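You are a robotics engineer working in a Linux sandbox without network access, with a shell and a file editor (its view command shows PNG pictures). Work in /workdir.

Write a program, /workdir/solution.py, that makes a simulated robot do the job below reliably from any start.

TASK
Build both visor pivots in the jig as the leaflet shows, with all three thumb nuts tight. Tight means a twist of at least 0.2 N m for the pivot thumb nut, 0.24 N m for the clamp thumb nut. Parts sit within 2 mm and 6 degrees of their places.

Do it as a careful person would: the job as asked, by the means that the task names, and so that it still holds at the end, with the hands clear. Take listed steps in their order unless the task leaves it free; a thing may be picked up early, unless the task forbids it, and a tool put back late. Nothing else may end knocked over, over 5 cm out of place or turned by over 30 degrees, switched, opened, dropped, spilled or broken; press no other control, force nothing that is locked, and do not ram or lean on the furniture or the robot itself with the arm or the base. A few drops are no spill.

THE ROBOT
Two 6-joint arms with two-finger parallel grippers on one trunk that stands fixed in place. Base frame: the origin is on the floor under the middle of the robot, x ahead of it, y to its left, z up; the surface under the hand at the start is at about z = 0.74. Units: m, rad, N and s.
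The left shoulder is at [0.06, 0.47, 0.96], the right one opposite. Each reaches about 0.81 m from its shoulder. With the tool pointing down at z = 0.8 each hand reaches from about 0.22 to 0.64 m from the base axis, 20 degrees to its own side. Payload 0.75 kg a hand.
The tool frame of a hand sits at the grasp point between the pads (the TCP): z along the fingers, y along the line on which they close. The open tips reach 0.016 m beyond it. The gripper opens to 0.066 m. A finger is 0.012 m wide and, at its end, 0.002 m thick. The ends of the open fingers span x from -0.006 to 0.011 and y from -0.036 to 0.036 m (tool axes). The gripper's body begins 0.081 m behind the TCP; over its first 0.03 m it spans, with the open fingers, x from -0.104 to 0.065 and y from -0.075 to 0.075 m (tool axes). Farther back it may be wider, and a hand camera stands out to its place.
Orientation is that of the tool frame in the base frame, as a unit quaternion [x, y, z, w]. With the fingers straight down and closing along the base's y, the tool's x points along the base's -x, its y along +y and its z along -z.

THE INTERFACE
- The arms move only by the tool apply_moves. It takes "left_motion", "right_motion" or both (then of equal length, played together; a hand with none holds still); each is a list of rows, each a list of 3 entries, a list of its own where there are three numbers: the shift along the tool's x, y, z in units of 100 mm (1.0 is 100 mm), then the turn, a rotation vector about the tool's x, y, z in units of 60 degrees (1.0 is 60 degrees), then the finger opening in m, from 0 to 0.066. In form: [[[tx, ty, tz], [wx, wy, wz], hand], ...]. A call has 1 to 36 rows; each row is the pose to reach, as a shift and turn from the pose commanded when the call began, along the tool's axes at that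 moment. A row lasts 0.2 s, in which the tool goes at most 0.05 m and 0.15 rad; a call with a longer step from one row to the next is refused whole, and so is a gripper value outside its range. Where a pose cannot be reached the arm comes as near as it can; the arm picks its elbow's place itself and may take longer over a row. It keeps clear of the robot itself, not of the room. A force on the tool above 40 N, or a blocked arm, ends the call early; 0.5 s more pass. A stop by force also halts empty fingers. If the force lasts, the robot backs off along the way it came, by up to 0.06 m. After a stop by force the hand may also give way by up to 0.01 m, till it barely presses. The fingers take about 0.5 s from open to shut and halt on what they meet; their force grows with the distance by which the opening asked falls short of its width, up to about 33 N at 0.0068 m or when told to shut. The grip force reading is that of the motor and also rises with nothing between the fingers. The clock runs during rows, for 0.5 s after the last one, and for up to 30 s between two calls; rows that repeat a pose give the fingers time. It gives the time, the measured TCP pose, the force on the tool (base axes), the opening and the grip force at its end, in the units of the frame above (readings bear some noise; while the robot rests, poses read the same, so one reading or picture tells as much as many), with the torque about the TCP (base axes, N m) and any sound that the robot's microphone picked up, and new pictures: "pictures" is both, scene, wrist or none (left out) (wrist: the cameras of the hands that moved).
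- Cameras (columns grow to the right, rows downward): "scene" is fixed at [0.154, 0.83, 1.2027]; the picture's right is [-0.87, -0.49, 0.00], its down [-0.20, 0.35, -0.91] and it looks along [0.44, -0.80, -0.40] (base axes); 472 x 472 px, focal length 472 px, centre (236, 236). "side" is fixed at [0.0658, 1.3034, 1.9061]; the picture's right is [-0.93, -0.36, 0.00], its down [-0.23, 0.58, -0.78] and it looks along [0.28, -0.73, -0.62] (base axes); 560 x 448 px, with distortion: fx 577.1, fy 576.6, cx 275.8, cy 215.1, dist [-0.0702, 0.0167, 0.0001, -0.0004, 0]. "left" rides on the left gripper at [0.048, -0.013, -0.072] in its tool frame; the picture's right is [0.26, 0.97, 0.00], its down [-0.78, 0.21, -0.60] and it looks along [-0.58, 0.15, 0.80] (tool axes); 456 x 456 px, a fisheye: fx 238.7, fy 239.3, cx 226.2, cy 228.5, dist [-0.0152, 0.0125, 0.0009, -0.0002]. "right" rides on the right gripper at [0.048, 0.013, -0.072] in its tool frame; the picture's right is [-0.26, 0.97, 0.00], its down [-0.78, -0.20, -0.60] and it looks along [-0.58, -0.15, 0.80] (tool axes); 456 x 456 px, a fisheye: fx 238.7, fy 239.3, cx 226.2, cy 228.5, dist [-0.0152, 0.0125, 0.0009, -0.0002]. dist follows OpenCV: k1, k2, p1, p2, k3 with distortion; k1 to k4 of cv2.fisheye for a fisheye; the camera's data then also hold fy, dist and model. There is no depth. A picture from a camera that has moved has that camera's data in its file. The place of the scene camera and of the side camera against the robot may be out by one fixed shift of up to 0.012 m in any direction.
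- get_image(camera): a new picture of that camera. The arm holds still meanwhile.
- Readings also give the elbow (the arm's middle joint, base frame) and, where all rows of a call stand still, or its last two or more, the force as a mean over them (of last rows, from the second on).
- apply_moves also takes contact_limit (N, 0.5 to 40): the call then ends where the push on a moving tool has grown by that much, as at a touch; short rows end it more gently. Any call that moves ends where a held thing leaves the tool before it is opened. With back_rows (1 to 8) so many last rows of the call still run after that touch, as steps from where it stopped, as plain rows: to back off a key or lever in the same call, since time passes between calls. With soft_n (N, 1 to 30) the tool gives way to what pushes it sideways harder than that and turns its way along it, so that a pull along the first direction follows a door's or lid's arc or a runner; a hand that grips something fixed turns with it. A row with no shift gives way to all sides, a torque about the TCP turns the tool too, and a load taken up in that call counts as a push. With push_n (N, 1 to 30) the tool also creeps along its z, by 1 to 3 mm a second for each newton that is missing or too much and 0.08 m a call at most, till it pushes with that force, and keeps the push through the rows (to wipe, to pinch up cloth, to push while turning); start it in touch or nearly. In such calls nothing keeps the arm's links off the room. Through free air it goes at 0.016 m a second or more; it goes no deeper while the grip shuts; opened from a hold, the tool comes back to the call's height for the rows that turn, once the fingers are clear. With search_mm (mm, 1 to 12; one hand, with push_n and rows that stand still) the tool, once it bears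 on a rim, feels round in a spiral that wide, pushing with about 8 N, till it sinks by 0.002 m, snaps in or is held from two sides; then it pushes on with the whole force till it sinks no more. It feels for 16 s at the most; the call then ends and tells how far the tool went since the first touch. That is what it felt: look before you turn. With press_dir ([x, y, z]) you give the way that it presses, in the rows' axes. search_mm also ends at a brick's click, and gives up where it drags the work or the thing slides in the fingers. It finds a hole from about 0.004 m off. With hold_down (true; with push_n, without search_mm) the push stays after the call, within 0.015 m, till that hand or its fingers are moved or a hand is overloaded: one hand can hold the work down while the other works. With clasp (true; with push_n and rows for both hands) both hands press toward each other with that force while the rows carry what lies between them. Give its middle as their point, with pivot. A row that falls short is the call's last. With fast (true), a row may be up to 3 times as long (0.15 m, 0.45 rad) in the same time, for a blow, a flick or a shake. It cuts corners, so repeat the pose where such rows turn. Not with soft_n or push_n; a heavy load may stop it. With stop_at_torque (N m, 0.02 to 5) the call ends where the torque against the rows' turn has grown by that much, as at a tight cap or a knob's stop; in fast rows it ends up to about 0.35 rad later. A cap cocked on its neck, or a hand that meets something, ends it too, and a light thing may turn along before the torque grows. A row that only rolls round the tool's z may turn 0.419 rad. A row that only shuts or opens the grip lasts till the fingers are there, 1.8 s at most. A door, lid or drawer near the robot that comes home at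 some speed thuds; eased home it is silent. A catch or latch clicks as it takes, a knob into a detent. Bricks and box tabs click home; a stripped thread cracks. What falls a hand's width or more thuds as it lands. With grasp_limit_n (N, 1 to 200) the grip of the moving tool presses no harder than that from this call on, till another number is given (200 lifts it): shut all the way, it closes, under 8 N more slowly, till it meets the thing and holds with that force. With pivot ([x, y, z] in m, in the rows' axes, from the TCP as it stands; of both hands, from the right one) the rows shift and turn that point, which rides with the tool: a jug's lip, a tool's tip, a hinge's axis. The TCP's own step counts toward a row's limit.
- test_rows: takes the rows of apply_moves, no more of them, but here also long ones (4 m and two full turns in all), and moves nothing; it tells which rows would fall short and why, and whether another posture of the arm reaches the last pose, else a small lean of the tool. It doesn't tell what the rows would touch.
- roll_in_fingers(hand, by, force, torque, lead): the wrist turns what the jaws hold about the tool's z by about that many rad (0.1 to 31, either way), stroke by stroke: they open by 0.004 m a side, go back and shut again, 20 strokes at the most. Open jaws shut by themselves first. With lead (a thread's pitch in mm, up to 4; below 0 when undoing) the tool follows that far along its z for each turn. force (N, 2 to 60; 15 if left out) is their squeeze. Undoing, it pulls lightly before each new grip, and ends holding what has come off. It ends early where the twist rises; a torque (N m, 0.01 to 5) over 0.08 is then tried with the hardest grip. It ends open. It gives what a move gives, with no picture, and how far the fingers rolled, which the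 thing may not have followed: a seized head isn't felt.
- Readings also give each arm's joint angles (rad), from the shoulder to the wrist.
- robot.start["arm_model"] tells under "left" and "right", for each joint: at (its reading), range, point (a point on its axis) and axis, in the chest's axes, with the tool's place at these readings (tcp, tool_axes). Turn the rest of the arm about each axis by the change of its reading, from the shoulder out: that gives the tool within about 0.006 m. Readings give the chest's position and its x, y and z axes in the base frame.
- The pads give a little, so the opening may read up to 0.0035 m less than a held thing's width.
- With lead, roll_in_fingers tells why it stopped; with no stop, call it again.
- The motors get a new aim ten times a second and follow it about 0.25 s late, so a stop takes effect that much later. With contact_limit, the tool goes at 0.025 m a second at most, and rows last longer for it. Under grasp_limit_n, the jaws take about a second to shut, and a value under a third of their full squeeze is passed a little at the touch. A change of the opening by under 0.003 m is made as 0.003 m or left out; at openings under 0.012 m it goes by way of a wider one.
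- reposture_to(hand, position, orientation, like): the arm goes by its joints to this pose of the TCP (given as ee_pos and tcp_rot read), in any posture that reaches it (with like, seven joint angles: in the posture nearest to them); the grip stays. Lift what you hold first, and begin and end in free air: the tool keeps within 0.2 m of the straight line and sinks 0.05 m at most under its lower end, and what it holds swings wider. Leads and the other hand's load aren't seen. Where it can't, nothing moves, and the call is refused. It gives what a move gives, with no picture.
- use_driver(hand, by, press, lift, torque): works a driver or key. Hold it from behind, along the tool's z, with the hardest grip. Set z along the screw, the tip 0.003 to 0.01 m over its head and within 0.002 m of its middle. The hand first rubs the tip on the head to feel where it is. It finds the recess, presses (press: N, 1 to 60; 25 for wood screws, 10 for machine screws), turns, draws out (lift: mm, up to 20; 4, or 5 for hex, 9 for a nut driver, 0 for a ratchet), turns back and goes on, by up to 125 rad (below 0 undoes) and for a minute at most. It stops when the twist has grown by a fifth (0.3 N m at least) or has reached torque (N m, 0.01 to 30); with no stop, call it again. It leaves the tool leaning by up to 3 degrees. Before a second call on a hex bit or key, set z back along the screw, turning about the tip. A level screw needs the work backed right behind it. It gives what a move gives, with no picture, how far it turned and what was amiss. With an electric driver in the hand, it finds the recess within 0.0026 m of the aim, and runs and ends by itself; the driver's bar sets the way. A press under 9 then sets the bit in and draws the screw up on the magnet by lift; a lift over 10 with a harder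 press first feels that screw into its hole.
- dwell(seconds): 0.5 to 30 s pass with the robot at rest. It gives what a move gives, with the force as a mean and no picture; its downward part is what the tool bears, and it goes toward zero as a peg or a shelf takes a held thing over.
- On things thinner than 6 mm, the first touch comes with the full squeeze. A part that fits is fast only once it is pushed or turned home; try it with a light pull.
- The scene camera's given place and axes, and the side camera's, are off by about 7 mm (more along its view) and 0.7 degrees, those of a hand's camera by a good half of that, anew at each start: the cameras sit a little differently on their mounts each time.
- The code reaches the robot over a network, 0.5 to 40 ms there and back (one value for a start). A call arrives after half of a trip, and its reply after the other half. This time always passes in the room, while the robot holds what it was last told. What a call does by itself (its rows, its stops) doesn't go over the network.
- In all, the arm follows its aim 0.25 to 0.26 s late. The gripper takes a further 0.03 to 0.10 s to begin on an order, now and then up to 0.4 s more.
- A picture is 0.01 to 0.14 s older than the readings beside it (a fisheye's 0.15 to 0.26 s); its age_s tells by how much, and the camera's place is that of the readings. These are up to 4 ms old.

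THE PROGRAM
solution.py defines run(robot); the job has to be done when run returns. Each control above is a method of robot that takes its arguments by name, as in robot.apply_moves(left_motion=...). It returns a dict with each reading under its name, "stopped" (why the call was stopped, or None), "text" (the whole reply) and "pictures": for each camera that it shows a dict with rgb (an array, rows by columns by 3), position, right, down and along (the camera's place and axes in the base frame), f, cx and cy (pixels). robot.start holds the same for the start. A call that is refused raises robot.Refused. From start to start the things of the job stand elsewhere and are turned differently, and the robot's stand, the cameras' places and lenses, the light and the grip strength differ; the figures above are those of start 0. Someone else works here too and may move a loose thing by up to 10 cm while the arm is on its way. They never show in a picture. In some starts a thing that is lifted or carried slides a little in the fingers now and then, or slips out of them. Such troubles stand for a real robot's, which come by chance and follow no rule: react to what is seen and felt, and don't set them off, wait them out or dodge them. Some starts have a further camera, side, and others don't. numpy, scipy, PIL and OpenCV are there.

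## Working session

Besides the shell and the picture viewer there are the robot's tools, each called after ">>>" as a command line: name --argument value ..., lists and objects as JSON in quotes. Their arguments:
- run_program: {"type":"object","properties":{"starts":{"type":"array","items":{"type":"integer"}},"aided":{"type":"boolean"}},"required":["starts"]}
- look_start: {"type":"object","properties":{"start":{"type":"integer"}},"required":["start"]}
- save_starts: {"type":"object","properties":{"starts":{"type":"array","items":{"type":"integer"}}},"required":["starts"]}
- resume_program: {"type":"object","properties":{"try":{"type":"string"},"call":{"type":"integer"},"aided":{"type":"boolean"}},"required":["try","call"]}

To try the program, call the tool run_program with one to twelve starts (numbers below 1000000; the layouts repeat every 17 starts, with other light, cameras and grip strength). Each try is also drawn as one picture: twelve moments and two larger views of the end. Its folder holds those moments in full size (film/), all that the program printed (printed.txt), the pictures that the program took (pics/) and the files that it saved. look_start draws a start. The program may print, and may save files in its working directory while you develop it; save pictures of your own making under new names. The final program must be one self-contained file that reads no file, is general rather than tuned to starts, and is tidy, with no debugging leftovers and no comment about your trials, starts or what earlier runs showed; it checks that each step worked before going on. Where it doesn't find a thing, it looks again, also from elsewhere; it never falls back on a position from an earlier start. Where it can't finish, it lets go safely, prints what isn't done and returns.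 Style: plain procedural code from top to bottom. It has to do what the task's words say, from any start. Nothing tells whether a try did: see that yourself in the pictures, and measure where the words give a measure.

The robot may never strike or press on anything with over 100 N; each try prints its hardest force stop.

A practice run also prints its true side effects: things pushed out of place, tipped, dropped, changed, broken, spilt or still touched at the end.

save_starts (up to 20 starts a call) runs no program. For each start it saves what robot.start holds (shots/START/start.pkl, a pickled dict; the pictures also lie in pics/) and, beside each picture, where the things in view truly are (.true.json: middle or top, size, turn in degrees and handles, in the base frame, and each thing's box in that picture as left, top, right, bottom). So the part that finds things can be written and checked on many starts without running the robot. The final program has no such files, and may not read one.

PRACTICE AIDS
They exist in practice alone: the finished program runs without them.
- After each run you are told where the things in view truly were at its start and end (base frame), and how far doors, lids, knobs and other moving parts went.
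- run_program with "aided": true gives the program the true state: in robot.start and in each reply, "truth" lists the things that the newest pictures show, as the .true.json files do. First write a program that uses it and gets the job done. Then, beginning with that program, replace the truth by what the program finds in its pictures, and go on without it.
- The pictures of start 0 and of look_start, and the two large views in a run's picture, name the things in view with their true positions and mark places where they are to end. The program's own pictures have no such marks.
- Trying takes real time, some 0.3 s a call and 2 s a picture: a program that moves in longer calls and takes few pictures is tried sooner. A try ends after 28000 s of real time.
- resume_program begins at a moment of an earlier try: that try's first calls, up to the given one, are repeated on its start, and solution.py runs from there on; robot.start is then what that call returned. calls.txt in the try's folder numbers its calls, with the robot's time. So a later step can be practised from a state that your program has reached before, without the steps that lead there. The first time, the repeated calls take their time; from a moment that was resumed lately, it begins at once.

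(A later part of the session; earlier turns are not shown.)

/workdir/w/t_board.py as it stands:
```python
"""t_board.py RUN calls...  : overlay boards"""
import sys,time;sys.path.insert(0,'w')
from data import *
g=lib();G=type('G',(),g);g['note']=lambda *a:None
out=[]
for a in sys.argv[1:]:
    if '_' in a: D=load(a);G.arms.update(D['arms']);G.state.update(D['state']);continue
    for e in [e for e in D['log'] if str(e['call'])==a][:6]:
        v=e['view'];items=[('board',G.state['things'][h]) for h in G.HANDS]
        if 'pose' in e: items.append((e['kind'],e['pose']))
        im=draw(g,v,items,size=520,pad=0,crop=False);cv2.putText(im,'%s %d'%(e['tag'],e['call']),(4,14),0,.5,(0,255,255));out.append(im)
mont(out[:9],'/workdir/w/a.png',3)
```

```bash
cd /workdir; export OMP_NUM_THREADS=1 OPENBLAS_NUM_THREADS=1; python w/dbg.py 028_start63 444 492 'found|next|risen|poise|sunk' | cut -c1-150; python w/dbg.py 028_start73 36 100 'found|next|risen|poise|sunk' | cut -c1-150; python w/t_board.py 028_start62 456 460 502 508
```

```text
444 placed catch [0.2 -0.1 1.6 5.2 0.6 -5.4] 0.66 {w .68}
444 TRUE catch 0 [-0.2 0 0 0 0 0] 0
444 850s ===== ('wheel', 0)
445 placed pawl [0.3 -0.1 1.2 8 8.4 59.3] 0.82 {w .69}
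445 TRUE pawl 0 [0.3 0 0 0 0 2.7] 0
447 arrive [-1.5 -0.8 -6.8 -2.5 3.6 4.1]
448 again [-1.5 -1.3 -6.5 -8.6 9.4 2.4]
449 again [-1.6 -1.3 -6.3 -12.9 5.6 1.8]
450 > apply_moves ['stopped in row 2 (right hand): the force on the tool passed its limit at 40 N (the readings ar
450 again [-1.9 -1.1 -7.2 -7.8 3.6 -2]
456 placed pawl [0.4 -0.3 0.7 11.6 10.1 117.1] 0.78 {w .64}
456 TRUE pawl 0 [0.4 -1.3 0 0 0 5.7] 0
458 arrive [-0.1 0 -1.2 -0.5 -0.7 -1.9]
459 again [-0.1 0 -1.1 -0.4 -0.7 -1.9]
464 placed pawl [0.3 -0.4 -0.5 1.1 11.6 -32.1] 0.75 {w .65}
464 TRUE pawl 0 [1.3 -1.1 0 0 0 -2.3] 0
467 883s examine wheel [293.9 202.7 740 0 0] [740 0.7] True 0.76
467 883s lay aside left wheel grip [4 0 19.1 0 0] to [292.5 50.9 760.1 0 0]
470 take left wheel [0.4 -0.2 0 0 0 0] 0.66
471 arrive [0.7 -0.8 1.5 -5.3 -2.7 1.2]
472 again [-0.5 0.3 -0.5 3.1 0 -3.6]
480 907s examine wheel [287.1 50.3 740 0 0] [738.6 2] True 0.73 {i .57}
484 take right wheel [1.2 0.1 0 0 0 -0] 0.54
485 arrive [0.6 1.4 0.5 6.4 -4.4 -0.6]
486 again [0.5 1.3 0.6 5.6 -3.9 5.1]
487 again [0.3 0.9 0.6 3.5 -3 9.9]
488 > apply_moves ['stopped in row 1 (right hand): the force on the tool passed its limit at 40 N (the readings ar
38 calibration 26 [3.6 2 1.2 3.2 2.9 3.3 1.1 2.4 3.7 2.5 2.8 3.6 2.3 1.8 1.9 4 3.4 2 1.9 7.1 2.6 2.6 6.8 4 2.1 3.6]
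38 left [-30.8 1.4 -7.1 88.3 2.6 -3 -0.5 -0.1 -0.3 -2.4 3.5 4.3]
38 right [10.6 7.6 -8.8 -52.5 12.9 -15.9 0 0.5 -1.3 -5.4 -3.5 -6.1]
38 93s ===== ('plate', 0)
38 plan 297.2 inf [532.3 -36.1 740 95.4 0] front 235.0
40 116s pull right [533.2 -35.7 772.2] [-53 -48.7 0] 0.32 {w .62}
41 arrive [-1.8 -4.1 -1.6 -14.6 14.4 -4.3]
42 again [0.3 -0.1 3 -1 3.1 -0.2]
43 again [2.3 2.9 2.7 10.5 -12.7 0.6]
44 again [-1.6 -0.5 -3.5 -2.4 3.9 -3.7]
46 > apply_moves ['stopped in row 14 (right hand): the held thing left the tool; the commanded pose is now the me
48 127s pulled [-41.1 -34.9 1.4] 0.0
54 jig at [510 -55 740 92.6 0]
54 plan 265.8 inf [507.7 -54.7 740 94.2 0.1] front 235.0 {w[0.4 2.3 0 | 1 1 28] .71}
55 145s pull right [505.5 -58.6 768.9] [-35.2 -32.6 0] 0.16 {w[-3.7 2.4 -2 | -2 -2 4] .68}
56 arrive [1 1.2 -0.9 5.3 0.6 3.7]
59 151s pulled [-34.3 -30 2.4] 9.2
65 jig at [472.5 -87.5 740 91.5 0]
65 plan 165.2 inf [472.7 -85.8 740.8 90.9 0] front 235.0 {w[1.7 -0.2 0.8 | -0 -1 -10] .68}
67 176s pull left [471.6 -87.8 773.6] [-73.9 61.3 0] 0.6 {w[-2.1 1.1 -0.2 | 0 2 3] .82}
68 > apply_moves ['stopped in row 4 (left hand): the force on the tool passed its limit at 40 N (the readings are
68 arrive [13.9 -7.7 1.2 -24.4 -37.7 -10.1]
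70 > apply_moves ['stopped in row 2 (left hand): the force on the tool passed its limit at 43 N (the readings are
70 again [11.8 -5.3 1.3 -24.5 -39.7 -11.8]
72 > apply_moves ['stopped in row 2 (left hand): the force on the tool passed its limit at 40 N (the readings are
72 again [10.9 -4.5 1.4 -25.7 -33.7 -10.9]
74 > apply_moves ['stopped in row 2 (left hand): the force on the tool passed its limit at 40 N (the readings are
74 again [9.8 -3 1.1 -19.8 -30.1 -10.5]
77 185s pulled [0.3 -0.1 0.6] 0.0
82 jig at [482.5 -100 740 91.1 0]
82 plan 266.3 inf [477.1 -93.4 740.3 91.1 0.1] front 235.0 {w[6.7 5.3 0.3 | -1 -2 1] .83}
84 205s pull right [478.3 -91.4 770.3] [-15.8 -8.5 0] 0.0 {w[2 -1.3 0 | 2 1 7] .64}
85 arrive [2.4 1.4 5.5 6.7 -8.7 -3.9]
86 again [0.2 -1.9 -0.4 1.3 -1.3 2.6]
89 211s pulled [-11.1 -5.5 0.5] 7.4
94 jig at [470 -100 740 91.5 0]
94 plan 165.2 inf [467.8 -96.4 740.8 90.7 0.1] front 235.0 {w[3.6 2.1 0.8 | -0 -2 -15] .71}
96 235s pull left [466.8 -98.8 773.6] [-73 62.4 0] 0.64 {w[-2.4 1.1 -0.4 | 1 4 5] .83}
97 arrive [-1.1 -2.4 -0.8 0.3 0.8 1.9]
99 > apply_moves ['stopped in row 10 (left hand): the held thing left the tool; the commanded pose is now the mea
```

View /workdir/w/a.png

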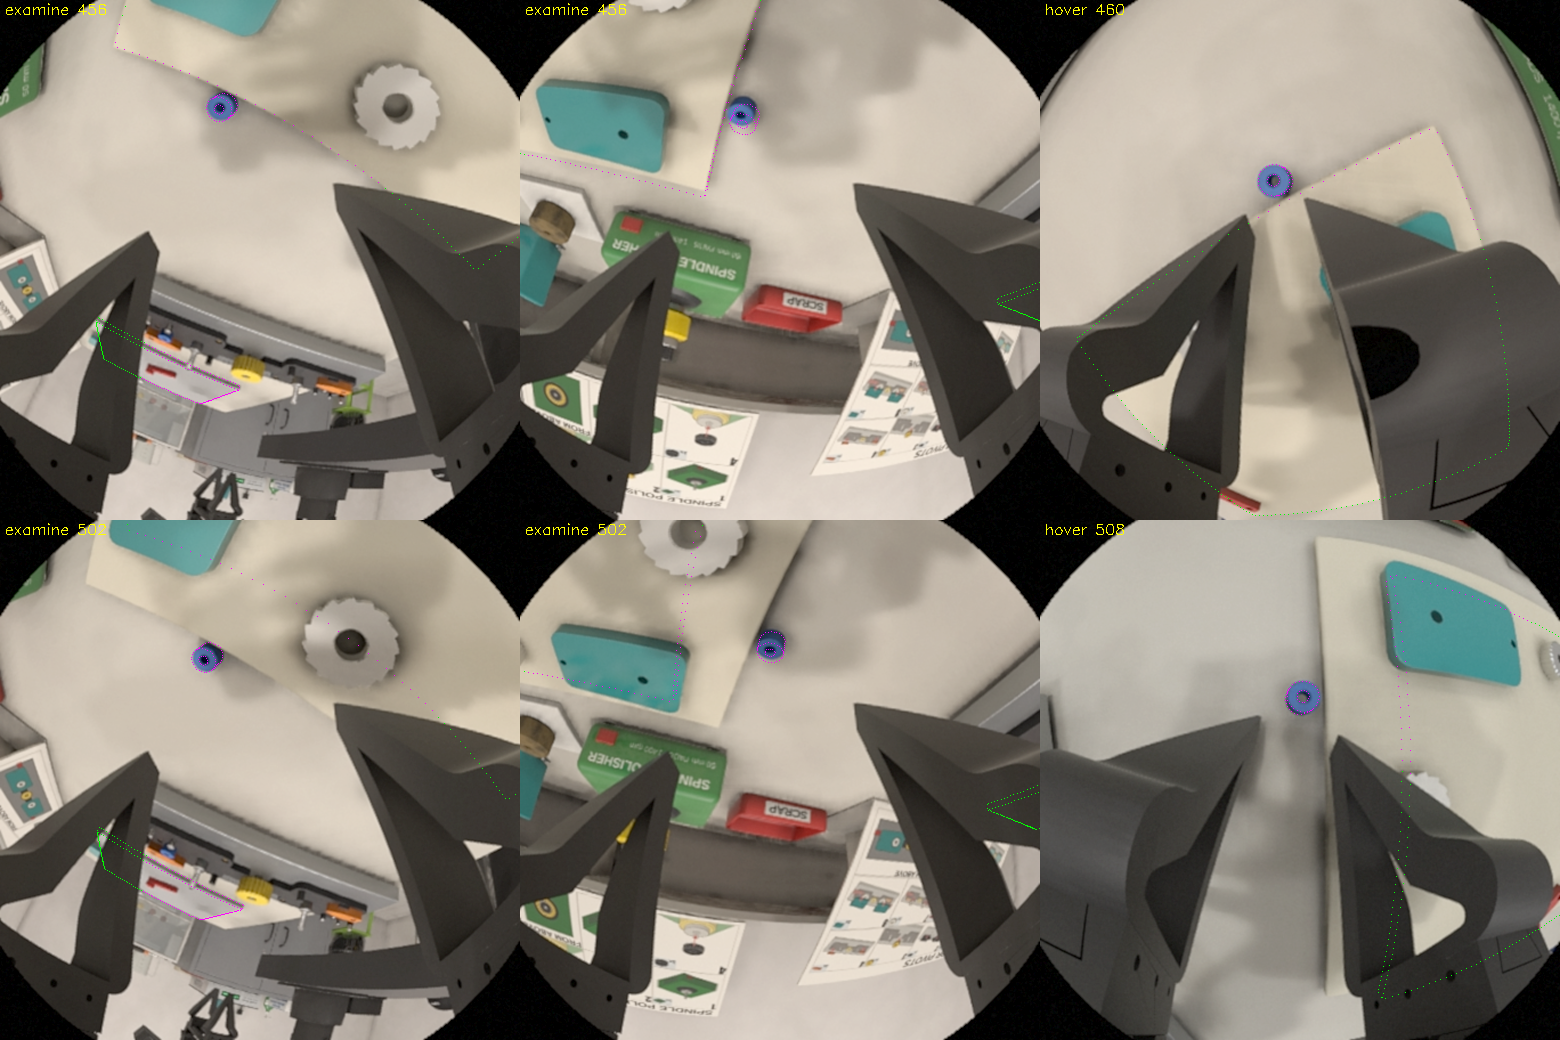

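```bash
cd /workdir; export OMP_NUM_THREADS=1 OPENBLAS_NUM_THREADS=1; (python w/t_weights.py plate "(.3,.3,.3,.3)" "(.3,1,.3,.05,2,.01)" "(.3,1,.3,.3,2,.01)" > w/o1.txt 2>&1 &) ; python w/t_weights.py pawl,buffer "(.3,.3,.3,.3)" "(.3,1,.3,.05,2,.01)" > w/o2.txt 2>&1; sleep 5; cat w/o1.txt w/o2.txt; cat w/t_plan.py; cat w/ed.py
```

```text
(0.3, 0.3, 0.3, 0.3) ok 48 mean [ 0.5  -0.04] sd [0.92 0.48] max [3.31 1.01] n>1.5 2 | rest z 23 1.02 0.48 2.3 score 0.55 0.81
      [('start75', 268, 3.3, 0.7)]
(0.3, 1, 0.3, 0.05, 2, 0.01) ok 48 mean [ 0.48 -0.05] sd [0.81 0.44] max [1.68 0.85] n>1.5 1 | rest z 23 1.03 0.48 2.3 score 0.54 0.82
      []
(0.3, 1, 0.3, 0.3, 2, 0.01) ok 48 mean [ 0.52 -0.03] sd [0.86 0.44] max [2.84 0.91] n>1.5 2 | rest z 23 1.02 0.47 2.3 score 0.57 0.81
      [('start75', 268, 2.8, 0.6)]
(0.3, 0.3, 0.3, 0.3) ok 89 mean [0.21 0.04] sd [0.47 0.44] max [1.97 1.19] n>1.5 1 | rest z 21 -1.19 0.83 1.0 score 0.38 0.69
      [('start75', 462, 2.0, 0.8)]
(0.3, 1, 0.3, 0.05, 2, 0.01) ok 89 mean [0.15 0.02] sd [0.42 0.42] max [1.06 1.12] n>1.5 0 | rest z 21 -1.37 0.92 0.8 score 0.39 0.7
      []
import sys,time;sys.path.insert(0,'w')
from data import *
import os;os.chdir('/tmp')
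g=lib(*sorted(glob.glob('/workdir/src/[a-z]_*.py')),'/workdir/src/dev.py');G=type('G',(),g);g['note']=lambda *a:None
for r in sys.argv[1:] or RUNS:
    D,th=calibrated(g,r);G.state.update(things=th,built=[]);G.TRUTH.clear()
    for t in truths(D):G.TRUTH[t['name'],round(t['centre'][1],2)]=t
    G.state['loose']=G.true_parts();t0=time.time()
    P=[];j0=G.show(th['jig'])
    try:
        for k in range(8):
            p=G.next_move()
            if not p: break
            if p[0] is G.pull_jig:
                P.append(p[1][0]+'%d,%d'%tuple(p[2][:2]));th['jig']=G.shift(*p[2])@th['jig']
            else:
                P.append(p[1][0]+' PUSH end%d %.2f lean%.2f'%(p[2],p[3],max(G.tilt_of(T@G.DOWN) for T in G.push_path(*p[1:]))));th['jig']=G.swung(p[2],p[3])
    except Exception as e: print(r,e,P);continue
    print('%2d'%(int(r.split('start')[1])%17),'front',G.state['front'],j0[[0,1,3]].round(),P,G.show(th['jig'])[[0,1,3]].round(),'in',round(G.apply(th['jig'],G.SHAPES['jig']['corners'])[:,0].min()-G.state['front']),'%.1fs'%(time.time()-t0))
    if os.environ.get('Q'): continue
    lev=lambda x:740+8*any(G.is_over(h,x) for h in G.HANDS)
    for p in G.state['loose']:
        c=G.apply(p['pose'],G.SHAPES[p['kind']]['corners'])
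        if max(lev(x) for x in c)>741: p['pose'][2,3]=748
    o=[]
    for kind,side in G.STEPS:
        place=G.apply(th['jig'],G.fitting_point(kind,side));other=G.apply(th['jig'],G.fitting_point(kind,1-side))
        part=min((p for p in G.state['loose'] if p['kind']==kind),key=lambda p:(other-place)[1]*G.middle_of(p)[1]);s=kind[:3]+':'
        for k in range(3):
            pl=G.plan_fitting(part,side)
            if pl: s+=pl[0][0].upper();break
            t0=time.time();pl=G.plan_move(part,G.fitters(kind,side))
            if not pl: s+='NONE';break
            s+=pl[0][0]+'%d'%np.degrees(G.tilt_of(pl[1]@G.DOWN))+('(%ds)'%(time.time()-t0) if time.time()-t0>3 else '');T=pl[3]@G.inv(pl[1]);part['pose']=G.flat(*T[:2,3],lev(T[:3,3]),G.yaw_of(T))
        o.append(s);G.state['loose']=[p for p in G.state['loose'] if p is not part]
    print('    ',*o,flush=True)
def edit(p,*pairs):
    s=open('/workdir/src/'+p).read()
    for a,b in zip(pairs[::2],pairs[1::2]):
        assert s.count(a)==1,(p,s.count(a),a)
        s=s.replace(a,b)
    open('/workdir/src/'+p,'w').write(s)
```

```bash
cd /workdir && wc -l src/*.py && cat src/a_head.py src/b_arm.py
```

```text
    73 src/a_head.py
   348 src/b_arm.py
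   339 src/c_cam.py
   224 src/d_find.py
    48 src/dev.py
   113 src/e_part.py
   308 src/f_grip.py
   638 src/g_work.py
  2091 total
"""Builds two visor pivots in their jig. Lengths are in mm, angles in rad, poses are 4 x 4 matrices."""
from itertools import product

import cv2
import numpy as np
from scipy.spatial import ConvexHull
from scipy.spatial.transform import Rotation

HANDS = ('left', 'right')
TABLE = 740.0
state = {}
arms = {}


# ---------------------------------------------------------------- poses

def shift(x=0.0, y=0.0, z=0.0):
    T = np.eye(4)
    T[:3, 3] = x, y, z
    return T


def turn(x=0.0, y=0.0, z=0.0):
    T = np.eye(4)
    T[:3, :3] = cv2.Rodrigues(np.array([x, y, z], float))[0]
    return T


def step(d):
    """The pose made of the shift d[:3] and the rotation vector d[3:]."""
    return shift(*d[:3]) @ turn(*d[3:])


def unstep(T):
    return np.r_[T[:3, 3], Rotation.from_matrix(T[:3, :3]).as_rotvec()]


def inv(T):
    U = np.eye(4)
    U[:3, :3] = T[:3, :3].T
    U[:3, 3] = -T[:3, :3].T @ T[:3, 3]
    return U


def apply(T, points):
    return np.asarray(points, float) @ T[:3, :3].T + T[:3, 3]


def norm(v):
    return np.linalg.norm(v, axis=-1)


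def unit(v):
    return v / np.maximum(norm(v), 1e-9)[..., None]


def wrap(angle):
    return (angle + np.pi) % (2 * np.pi) - np.pi


def yaw_of(T):
    return np.arctan2(T[1, 0] - T[0, 1], T[0, 0] + T[1, 1])


def tilt_of(T):
    return np.arccos(np.clip(T[2, 2], -1, 1))


def flat(x, y, z, yaw=0.0):
    return shift(x, y, z) @ turn(z=yaw)


DOWN = turn(y=np.pi)


# ---------------------------------------------------------------- arms

JOINTS = [0, 1, 3, 4, 5, 6]
SHOULDER = np.eye(6)[1]    # the joint that lowers the whole arm
WRIST = 199.7          # from the wrist's centre to the TCP
REACH = 594.0          # from the shoulder to the wrist's centre
TIP = 15.8             # from the TCP to the fingertips
WRIST_STIFFNESS = 12.5   # N m for each rad that the last joint trails its command
GIVE = np.array([6, 6, 2.8, 9, 3.6, 0]) / 1e6      # rad by which each joint yields to a torque of 1 N mm
TRUNK = 214.0          # the middle of the gripper's body has to stay ahead of this
OPEN = 66.0
CLEAR = 865.0          # height of the TCP on the way from place to place
LOWEST = np.array([-1.9, -1.2, 0.5, -1.3, 0.2, -2.98])
HIGHEST = np.array([1.9, 1.2, 2.9, 1.3, 2.15, 2.98])


def set_up_arm(hand, start):
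    model = start['arm_model'][hand]
    chest = np.array(start['chest position'])
    home = shift(*1000 * (model['tcp'] + chest))
    home[:3, :3] = Rotation.from_matrix(np.array(model['tool_axes']).T).as_matrix()
    points = 1000 * (np.array(model['point']) + chest)[JOINTS]
    arms[hand] = dict(
        home=home, at=np.array(model['at'])[JOINTS], points=points, shoulder=points[1],
        axes=unit(np.array(model['axis'])[JOINTS]),
        sense=np.sign(model['axis'][0][2]),    # of the first and last joints: the arms are mirror images
        mount=inv(read_pose(hand, start)) @ picture_pose(start['pictures'][hand]),
        errors=np.zeros(12),       # of the six joints' readings, and of the camera's mount
        lag=np.array([[-2.5, 6, -0.5, -2, -4, -3], [2.8, 43, 11, 2, 4, 3]]) / 1000,
        landing=np.array([2, 6, 6, -1, 1, 2]) / 1000, landings=1,
        command=None, opening=OPEN, holds=None)


def forward(hand, q, jacobian=False):
    arm = arms[hand]
    T, axes, points = np.eye(4), [], []
    for axis, point, angle in zip(arm['axes'], arm['points'], q - arm['at']):
        axes.append(T[:3, :3] @ axis)
        points.append(apply(T, point))
        joint = turn(*axis * angle)
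        joint[:3, 3] = point - joint[:3, :3] @ point
        T = T @ joint
    T = T @ arm['home']
    if jacobian:
        return T, np.r_[np.cross(axes, T[:3, 3] - points).T, np.transpose(axes)]
    return T


def pose_gap(goal, T):
    return np.r_[goal[:3, 3] - T[:3, 3], cv2.Rodrigues(goal[:3, :3] @ T[:3, :3].T)[0].ravel()]


def inverse(hand, goal, q):
    scale = np.array([1, 1, 1, 300, 300, 300])
    for _ in range(25):
        T, J = forward(hand, q, True)
        J = J * scale[:, None]
        d = np.linalg.solve(J.T @ J + 5 * np.eye(6), J.T @ (pose_gap(goal, T) * scale))
        q = q + d / max(1, abs(d).max() / 0.4)
        if abs(d).max() < 1e-5:
            break
    return q


def stretch(hand, T):
    return norm(apply(T, [0, 0, -WRIST]) - arms[hand]['shoulder'])


def posture(hand, goal):
    """The true joint angles for a pose of the tool, or None if it is out of reach."""
    if stretch(hand, goal) > REACH:
        return None
    out = apply(goal, [0, 0, -WRIST]) - arms[hand]['shoulder']
    swing = np.arctan2(out[1], out[0])
    swing, roll = arms[hand]['sense'] * np.array([swing, wrap(swing - yaw_of(goal @ DOWN))])
    q = inverse(hand, goal, np.array([swing, 0.5, 1.4, 0, 1.25, roll]))
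    q[5] = wrap(q[5])
    read = q - arms[hand]['errors'][:6]
    if (read < LOWEST).any() or (read > HIGHEST).any() or norm(pose_gap(goal, forward(hand, q))) > 0.2:
        return None
    return q


def clear_of_trunk(T):
    return apply(T, [(-60, 0, -125), (0, 43, -70), (0, -43, -70)])[:, 0].min() > TRUNK


def read_pose(hand, reply):
    T = shift(*1000 * np.array(reply[hand + '_ee_pos']))
    T[:3, :3] = Rotation.from_quat(reply[hand + '_tcp_rot']).as_matrix()
    return T


def read_joints(hand):
    """The joint angles that agree best with both the angles and the pose as they read."""
    q = np.array(state['reply'][hand + '_joint angles'])[JOINTS]
    T, J = forward(hand, q, True)
    scale = np.array([1, 1, 1, 200, 200, 200]) / 200
    J = J * scale[:, None]
    gap = pose_gap(read_pose(hand, state['reply']), T) * scale
    return q + np.linalg.solve(J.T @ J + np.eye(6), J.T @ gap)


def tool(hand):
    """Where the tool truly is."""
    return forward(hand, read_joints(hand) + arms[hand]['errors'][:6])


def gap_of(hand):
    return 1000 * state['reply'][hand + '_opening']


def push_of(hand):
    """The upward force on the tool."""
    return state['reply'][hand + '_ft_force'][2]


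def call(control, **arguments):
    state['reply'] = getattr(state['robot'], control)(**arguments)
    return state['reply']


def send(hand, rows, **options):
    """Plays rows, each a step from the pose now commanded, with the opening that the hand has been given."""
    arm = arms[hand]
    motion = [[[float(v) for v in d[:3] / 100], [float(v) for v in d[3:] * 3 / np.pi], float(arm['opening']) / 1000]
              for d in rows]
    reply = call('apply_moves', **{hand + '_motion': motion}, **options)
    if reply['stopped'] or 'short by' in reply['text']:
        arm['command'] = None
    if arm['holds'] and ('left the tool' in reply['text'] or gap_of(hand) < arm['holds']['gap'] - 5):
        raise Trouble('the %s slipped out of the fingers' % release(hand, known=False)['kind'])
    return reply


def release(hand, known=True):
    """Books what the hand held as a loose part again."""
    hold, arms[hand]['holds'] = arms[hand]['holds'], None
    state['loose'].append(dict(kind=hold['kind'], pose=tool(hand) @ hold['pose'], flat=known))
    return state['loose'][-1]


def renew_command(hand):
    """Tells the arm anew where it is to be, since rows only give steps from there; after a stop, where it is."""
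    arm, here = arms[hand], np.clip(read_joints(hand) - 0.012 * SHOULDER, LOWEST - 0.05, HIGHEST + 0.05)
    for q in [here] if arm['command'] is None else [arm['command'], here]:
        T = forward(hand, q)
        try:
            call('reposture_to', hand=hand, position=(T[:3, 3] / 1000).tolist(),
                 orientation=Rotation.from_matrix(T[:3, :3]).as_quat().tolist(), like=np.insert(q, 2, 0).tolist())
        except state['robot'].Refused:
            continue
        arm['command'] = q
        return
    raise Trouble('the %s arm takes no command where it is' % hand)


def command_of(hand):
    """The joint angles that the arm has been told to take."""
    if arms[hand]['command'] is None:
        renew_command(hand)
    return arms[hand]['command']


def play(hand, commands, **options):
    """Plays a row for each of these joint commands. Tells whether all were played."""
    arm = arms[hand]
    while commands:
        batch, commands = commands[:20], commands[20:]
        origin = inv(forward(hand, command_of(hand)))
        arm['command'] = batch[-1]
        send(hand, [unstep(origin @ forward(hand, q)) for q in batch], **({} if commands else options))
        if arm['command'] is None:
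            return False
    return True


def lags(hand, q):
    """How far friction and weight hold the joints off their commands as they rise (first row) and as they fall."""
    reach = norm((apply(forward(hand, q), [0, 0, -WRIST]) - arms[hand]['shoulder'])[:2])
    return arms[hand]['lag'] + np.outer([30e-6, 68e-6], SHOULDER) * (reach - 500)


def bear(hand, goals, load):
    """Leads the tool through nearby poses while it presses straight down as if it were to sink by load more.
    With no load (None) the joints are left in the middle of their friction."""
    offsets, commands = arms[hand]['errors'][:6], []
    q = read_joints(hand) + offsets
    lag = lags(hand, q).mean(0)
    if load is not None:
        give = forward(hand, q, True)[1][2] * [0, 1, 1, 0, 0, 0]
        lag = np.r_[lag[0], lags(hand, q)[0, 1], lag[2:]] + load * give / (give @ give)
    for goal in goals:
        q = inverse(hand, goal, q)
        commands.append(q - offsets - lag)
    play(hand, commands)


def press_down(hand, distance, load):
    bear(hand, [shift(z=-d) @ tool(hand) for d in np.r_[np.arange(0, distance, 2.5), distance, distance]], load)


def lowered(hand, q, depth):
    """The joint angles with which the shoulder alone has let the tool down by depth."""
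    return q - SHOULDER * depth / forward(hand, q, True)[1][2, 1]


def lifted(hand, q, height):
    """The command with which the shoulder, that has come down under the command q, lifts the tool again."""
    return lowered(hand, q, -height) - SHOULDER * np.ptp(lags(hand, q)[:, 1])


def poise(hand, goal, above, vigour=1.0, tolerance=0.6, point=(0, 0, 0), **options):
    """Lifts the tool, shakes the joints loose and lets it down by the shoulder alone till it is so far above a nearby
    goal; and again, while a point that rides with the tool would miss its place there."""
    arm, offsets = arms[hand], arms[hand]['errors'][:6]
    aim = lowered(hand, inverse(hand, goal, read_joints(hand) + offsets), -above) - offsets
    swing = vigour * np.array([12, 0, -20, 20, 20, 20]) / 1000
    for k in range(5):
        q = aim - arm['landing']
        up = lifted(hand, q, 10 * vigour - above)
        rows = [up + swing * share for share in (1, 1, 0.5, 0.2, 0, 0)] + [(up + 2 * q) / 3, q, q]
        if not play(hand, [(command_of(hand) + rows[0]) / 2] + rows, **options):
            continue
        arm['landings'] += 1
        arm['landing'] += (read_joints(hand) - aim) / min(arm['landings'], 3)
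        end = forward(hand, lowered(hand, read_joints(hand) + offsets, tool(hand)[2, 3] - goal[2, 3]))
        note('     poise', (end - goal)[:2] @ np.r_[point, 1], round(tool(hand)[2, 3] - goal[2, 3], 1),  #D
             (read_joints(hand) - q) * 1e3, 'Fz', state['reply'][hand + '_ft_force'][2])  #D
        if norm(apply(end, point) - apply(goal, point)) < tolerance * (1 + k / 5):
            return


def sink(hand, depth, **options):
    """Lets the tool down slowly by the shoulder alone."""
    q = command_of(hand)
    play(hand, [lowered(hand, q, d) for d in np.r_[np.arange(2, depth, 2), depth, depth]], **options)


def roll(hand, angle, **options):
    """Turns the last joint so that the tool rolls to this angle from the middle of its range."""
    arm = arms[hand]
    by = angle - arm['sense'] * command_of(hand)[5]
    arm['command'] = np.r_[arm['command'][:5], arm['sense'] * angle]
    return send(hand, [np.eye(6)[5] * a for a in np.linspace(0, by, int(abs(by) / 0.41) + 2)[1:]], **options)


def follow(hand, path, rest=0, free=True, **options):
    """Leads the joints through the readings in path, each commanded ahead by what its friction holds back.
    A move through free air also shows how much that is."""
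    arm, command = arms[hand], command_of(hand)
    last, run, commands = read_joints(hand), np.zeros(6), []
    lag = lags(hand, last)
    stuck = np.array([np.minimum(lag[0], last - command), np.maximum(lag[1], last - command)])
    before = last, command, arm['lag'].copy()  #D
    for q in path:
        moves = abs(q - last) > 0.0012
        run = np.where(moves, q - last + run * (run * (q - last) > 0), run)
        lag = lags(hand, q)
        aim = np.where(moves, q - np.where(run > 0, *np.where(abs(run) < 0.03, stuck, lag)), command)
        d = unstep(inv(forward(hand, command)) @ forward(hand, aim))
        count = int(max(norm(d[:3]) / 46, norm(d[3:]) / 0.142)) + 1
        commands += [command + (aim - command) * k / count for k in range(1, count + 1)]
        last, command = np.where(moves, q, last), aim
    if not play(hand, commands + [command] * rest, **options):
        return False
    seen = read_joints(hand) - command
    MOVES.append((hand, before, np.array(path[-3:]), len(path), run, command, read_joints(hand)))  #D
    for side, sign in enumerate((1, -1)):
        change = np.clip(seen - lag[side], -0.012, 0.012) * [0.2, 0.35, 0.15, 0.15, 0.1, 0.2]
        arm['lag'][side] += change * (run * sign > 0.02) * free
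    return True


def move(hand, *goals, pace=42.0, rest=0, force=(0, 0, 0), **options):
    """Takes the tool along straight lines through true poses, leading it by what it takes to exert a force."""
    offsets = arms[hand]['errors'][:6]
    q0, path = read_joints(hand) + offsets, []
    for goal in goals:
        q1 = posture(hand, goal)
        if q1 is None:
            raise Trouble('the %s hand cannot reach %s' % (hand, goal[:3, 3].round()))
        start = forward(hand, q0)
        count = int(max(norm(goal[:3, 3] - start[:3, 3]) / pace, norm(unstep(inv(start) @ goal)[3:]) / 0.13)) + 1
        for k in np.arange(1, count + 1) / count:
            q = q0 + (q1 - q0) * k
            T, J = forward(hand, q, True)
            T[:3, 3] = start[:3, 3] + (goal[:3, 3] - start[:3, 3]) * k
            path.append((inverse(hand, T, q) if stretch(hand, T) < REACH + 3 else q) - offsets + GIVE * (force @ J[:3]))
        q0 = q1
    return follow(hand, path, rest, not any(force), **options)


def within_reach(hand, T, limit=REACH - 8):
    """T, leant outward about its TCP as far as the arm's length asks."""
    out = unit((T[:3, 3] - arms[hand]['shoulder']) * [1, 1, 0])
    for lean in np.arange(0, 1.0, 0.02):
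        leant = shift(*T[:3, 3]) @ turn(out[1] * lean, -out[0] * lean) @ shift(*-T[:3, 3]) @ T
        if stretch(hand, leant) < limit:
            break
    return leant


def raised(hand, T, height):
    """The pose straight above T at this height, drawn in toward the shoulder if the arm is too short for it."""
    T = shift(z=max(0.0, height - T[2, 3])) @ T
    inward = unit((arms[hand]['shoulder'] - T[:3, 3]) * [1, 1, 0])
    while stretch(hand, T) > REACH - 1:
        T = shift(*inward) @ T
    return T


def travel(hand, goal, **options):
    """Goes to a pose over the top of everything on the table."""
    for _ in range(2):
        here = tool(hand)
        way = [raised(hand, T, CLEAR) for T in (here, goal) if T[2, 3] < CLEAR - 12]
        if norm(here[:2, 3] - goal[:2, 3]) < 25 and min(here[2, 3], goal[2, 3]) > CLEAR - 45:
            way = []
        if move(hand, *[T for T in way if posture(hand, T) is not None], goal, **options):
            return
    raise Trouble('the %s arm is stopped on its way' % hand)


def draw_back(hand, distance=34.0, **options):
    """Draws the hand straight back along its fingers."""
    here = tool(hand)
    q = read_joints(hand) + arms[hand]['errors'][:6]
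    path = [inverse(hand, here @ shift(z=-d), q) - arms[hand]['errors'][:6] for d in np.r_[2, 6, 11, 20, distance]]
    follow(hand, path, **options)


def set_fingers(hand, opening, rest=1, **options):
    arms[hand]['opening'] = opening
    send(hand, [np.zeros(6)] * (1 + rest), **options)


def park(hand):
    side = np.sign(arms[hand]['shoulder'][1])
    goal = flat(330, 420 * side, 900) @ DOWN
    if norm(tool(hand)[:3, 3] - goal[:3, 3]) > 30:
        travel(hand, goal)


class Trouble(Exception):
    """A step cannot be done."""
```

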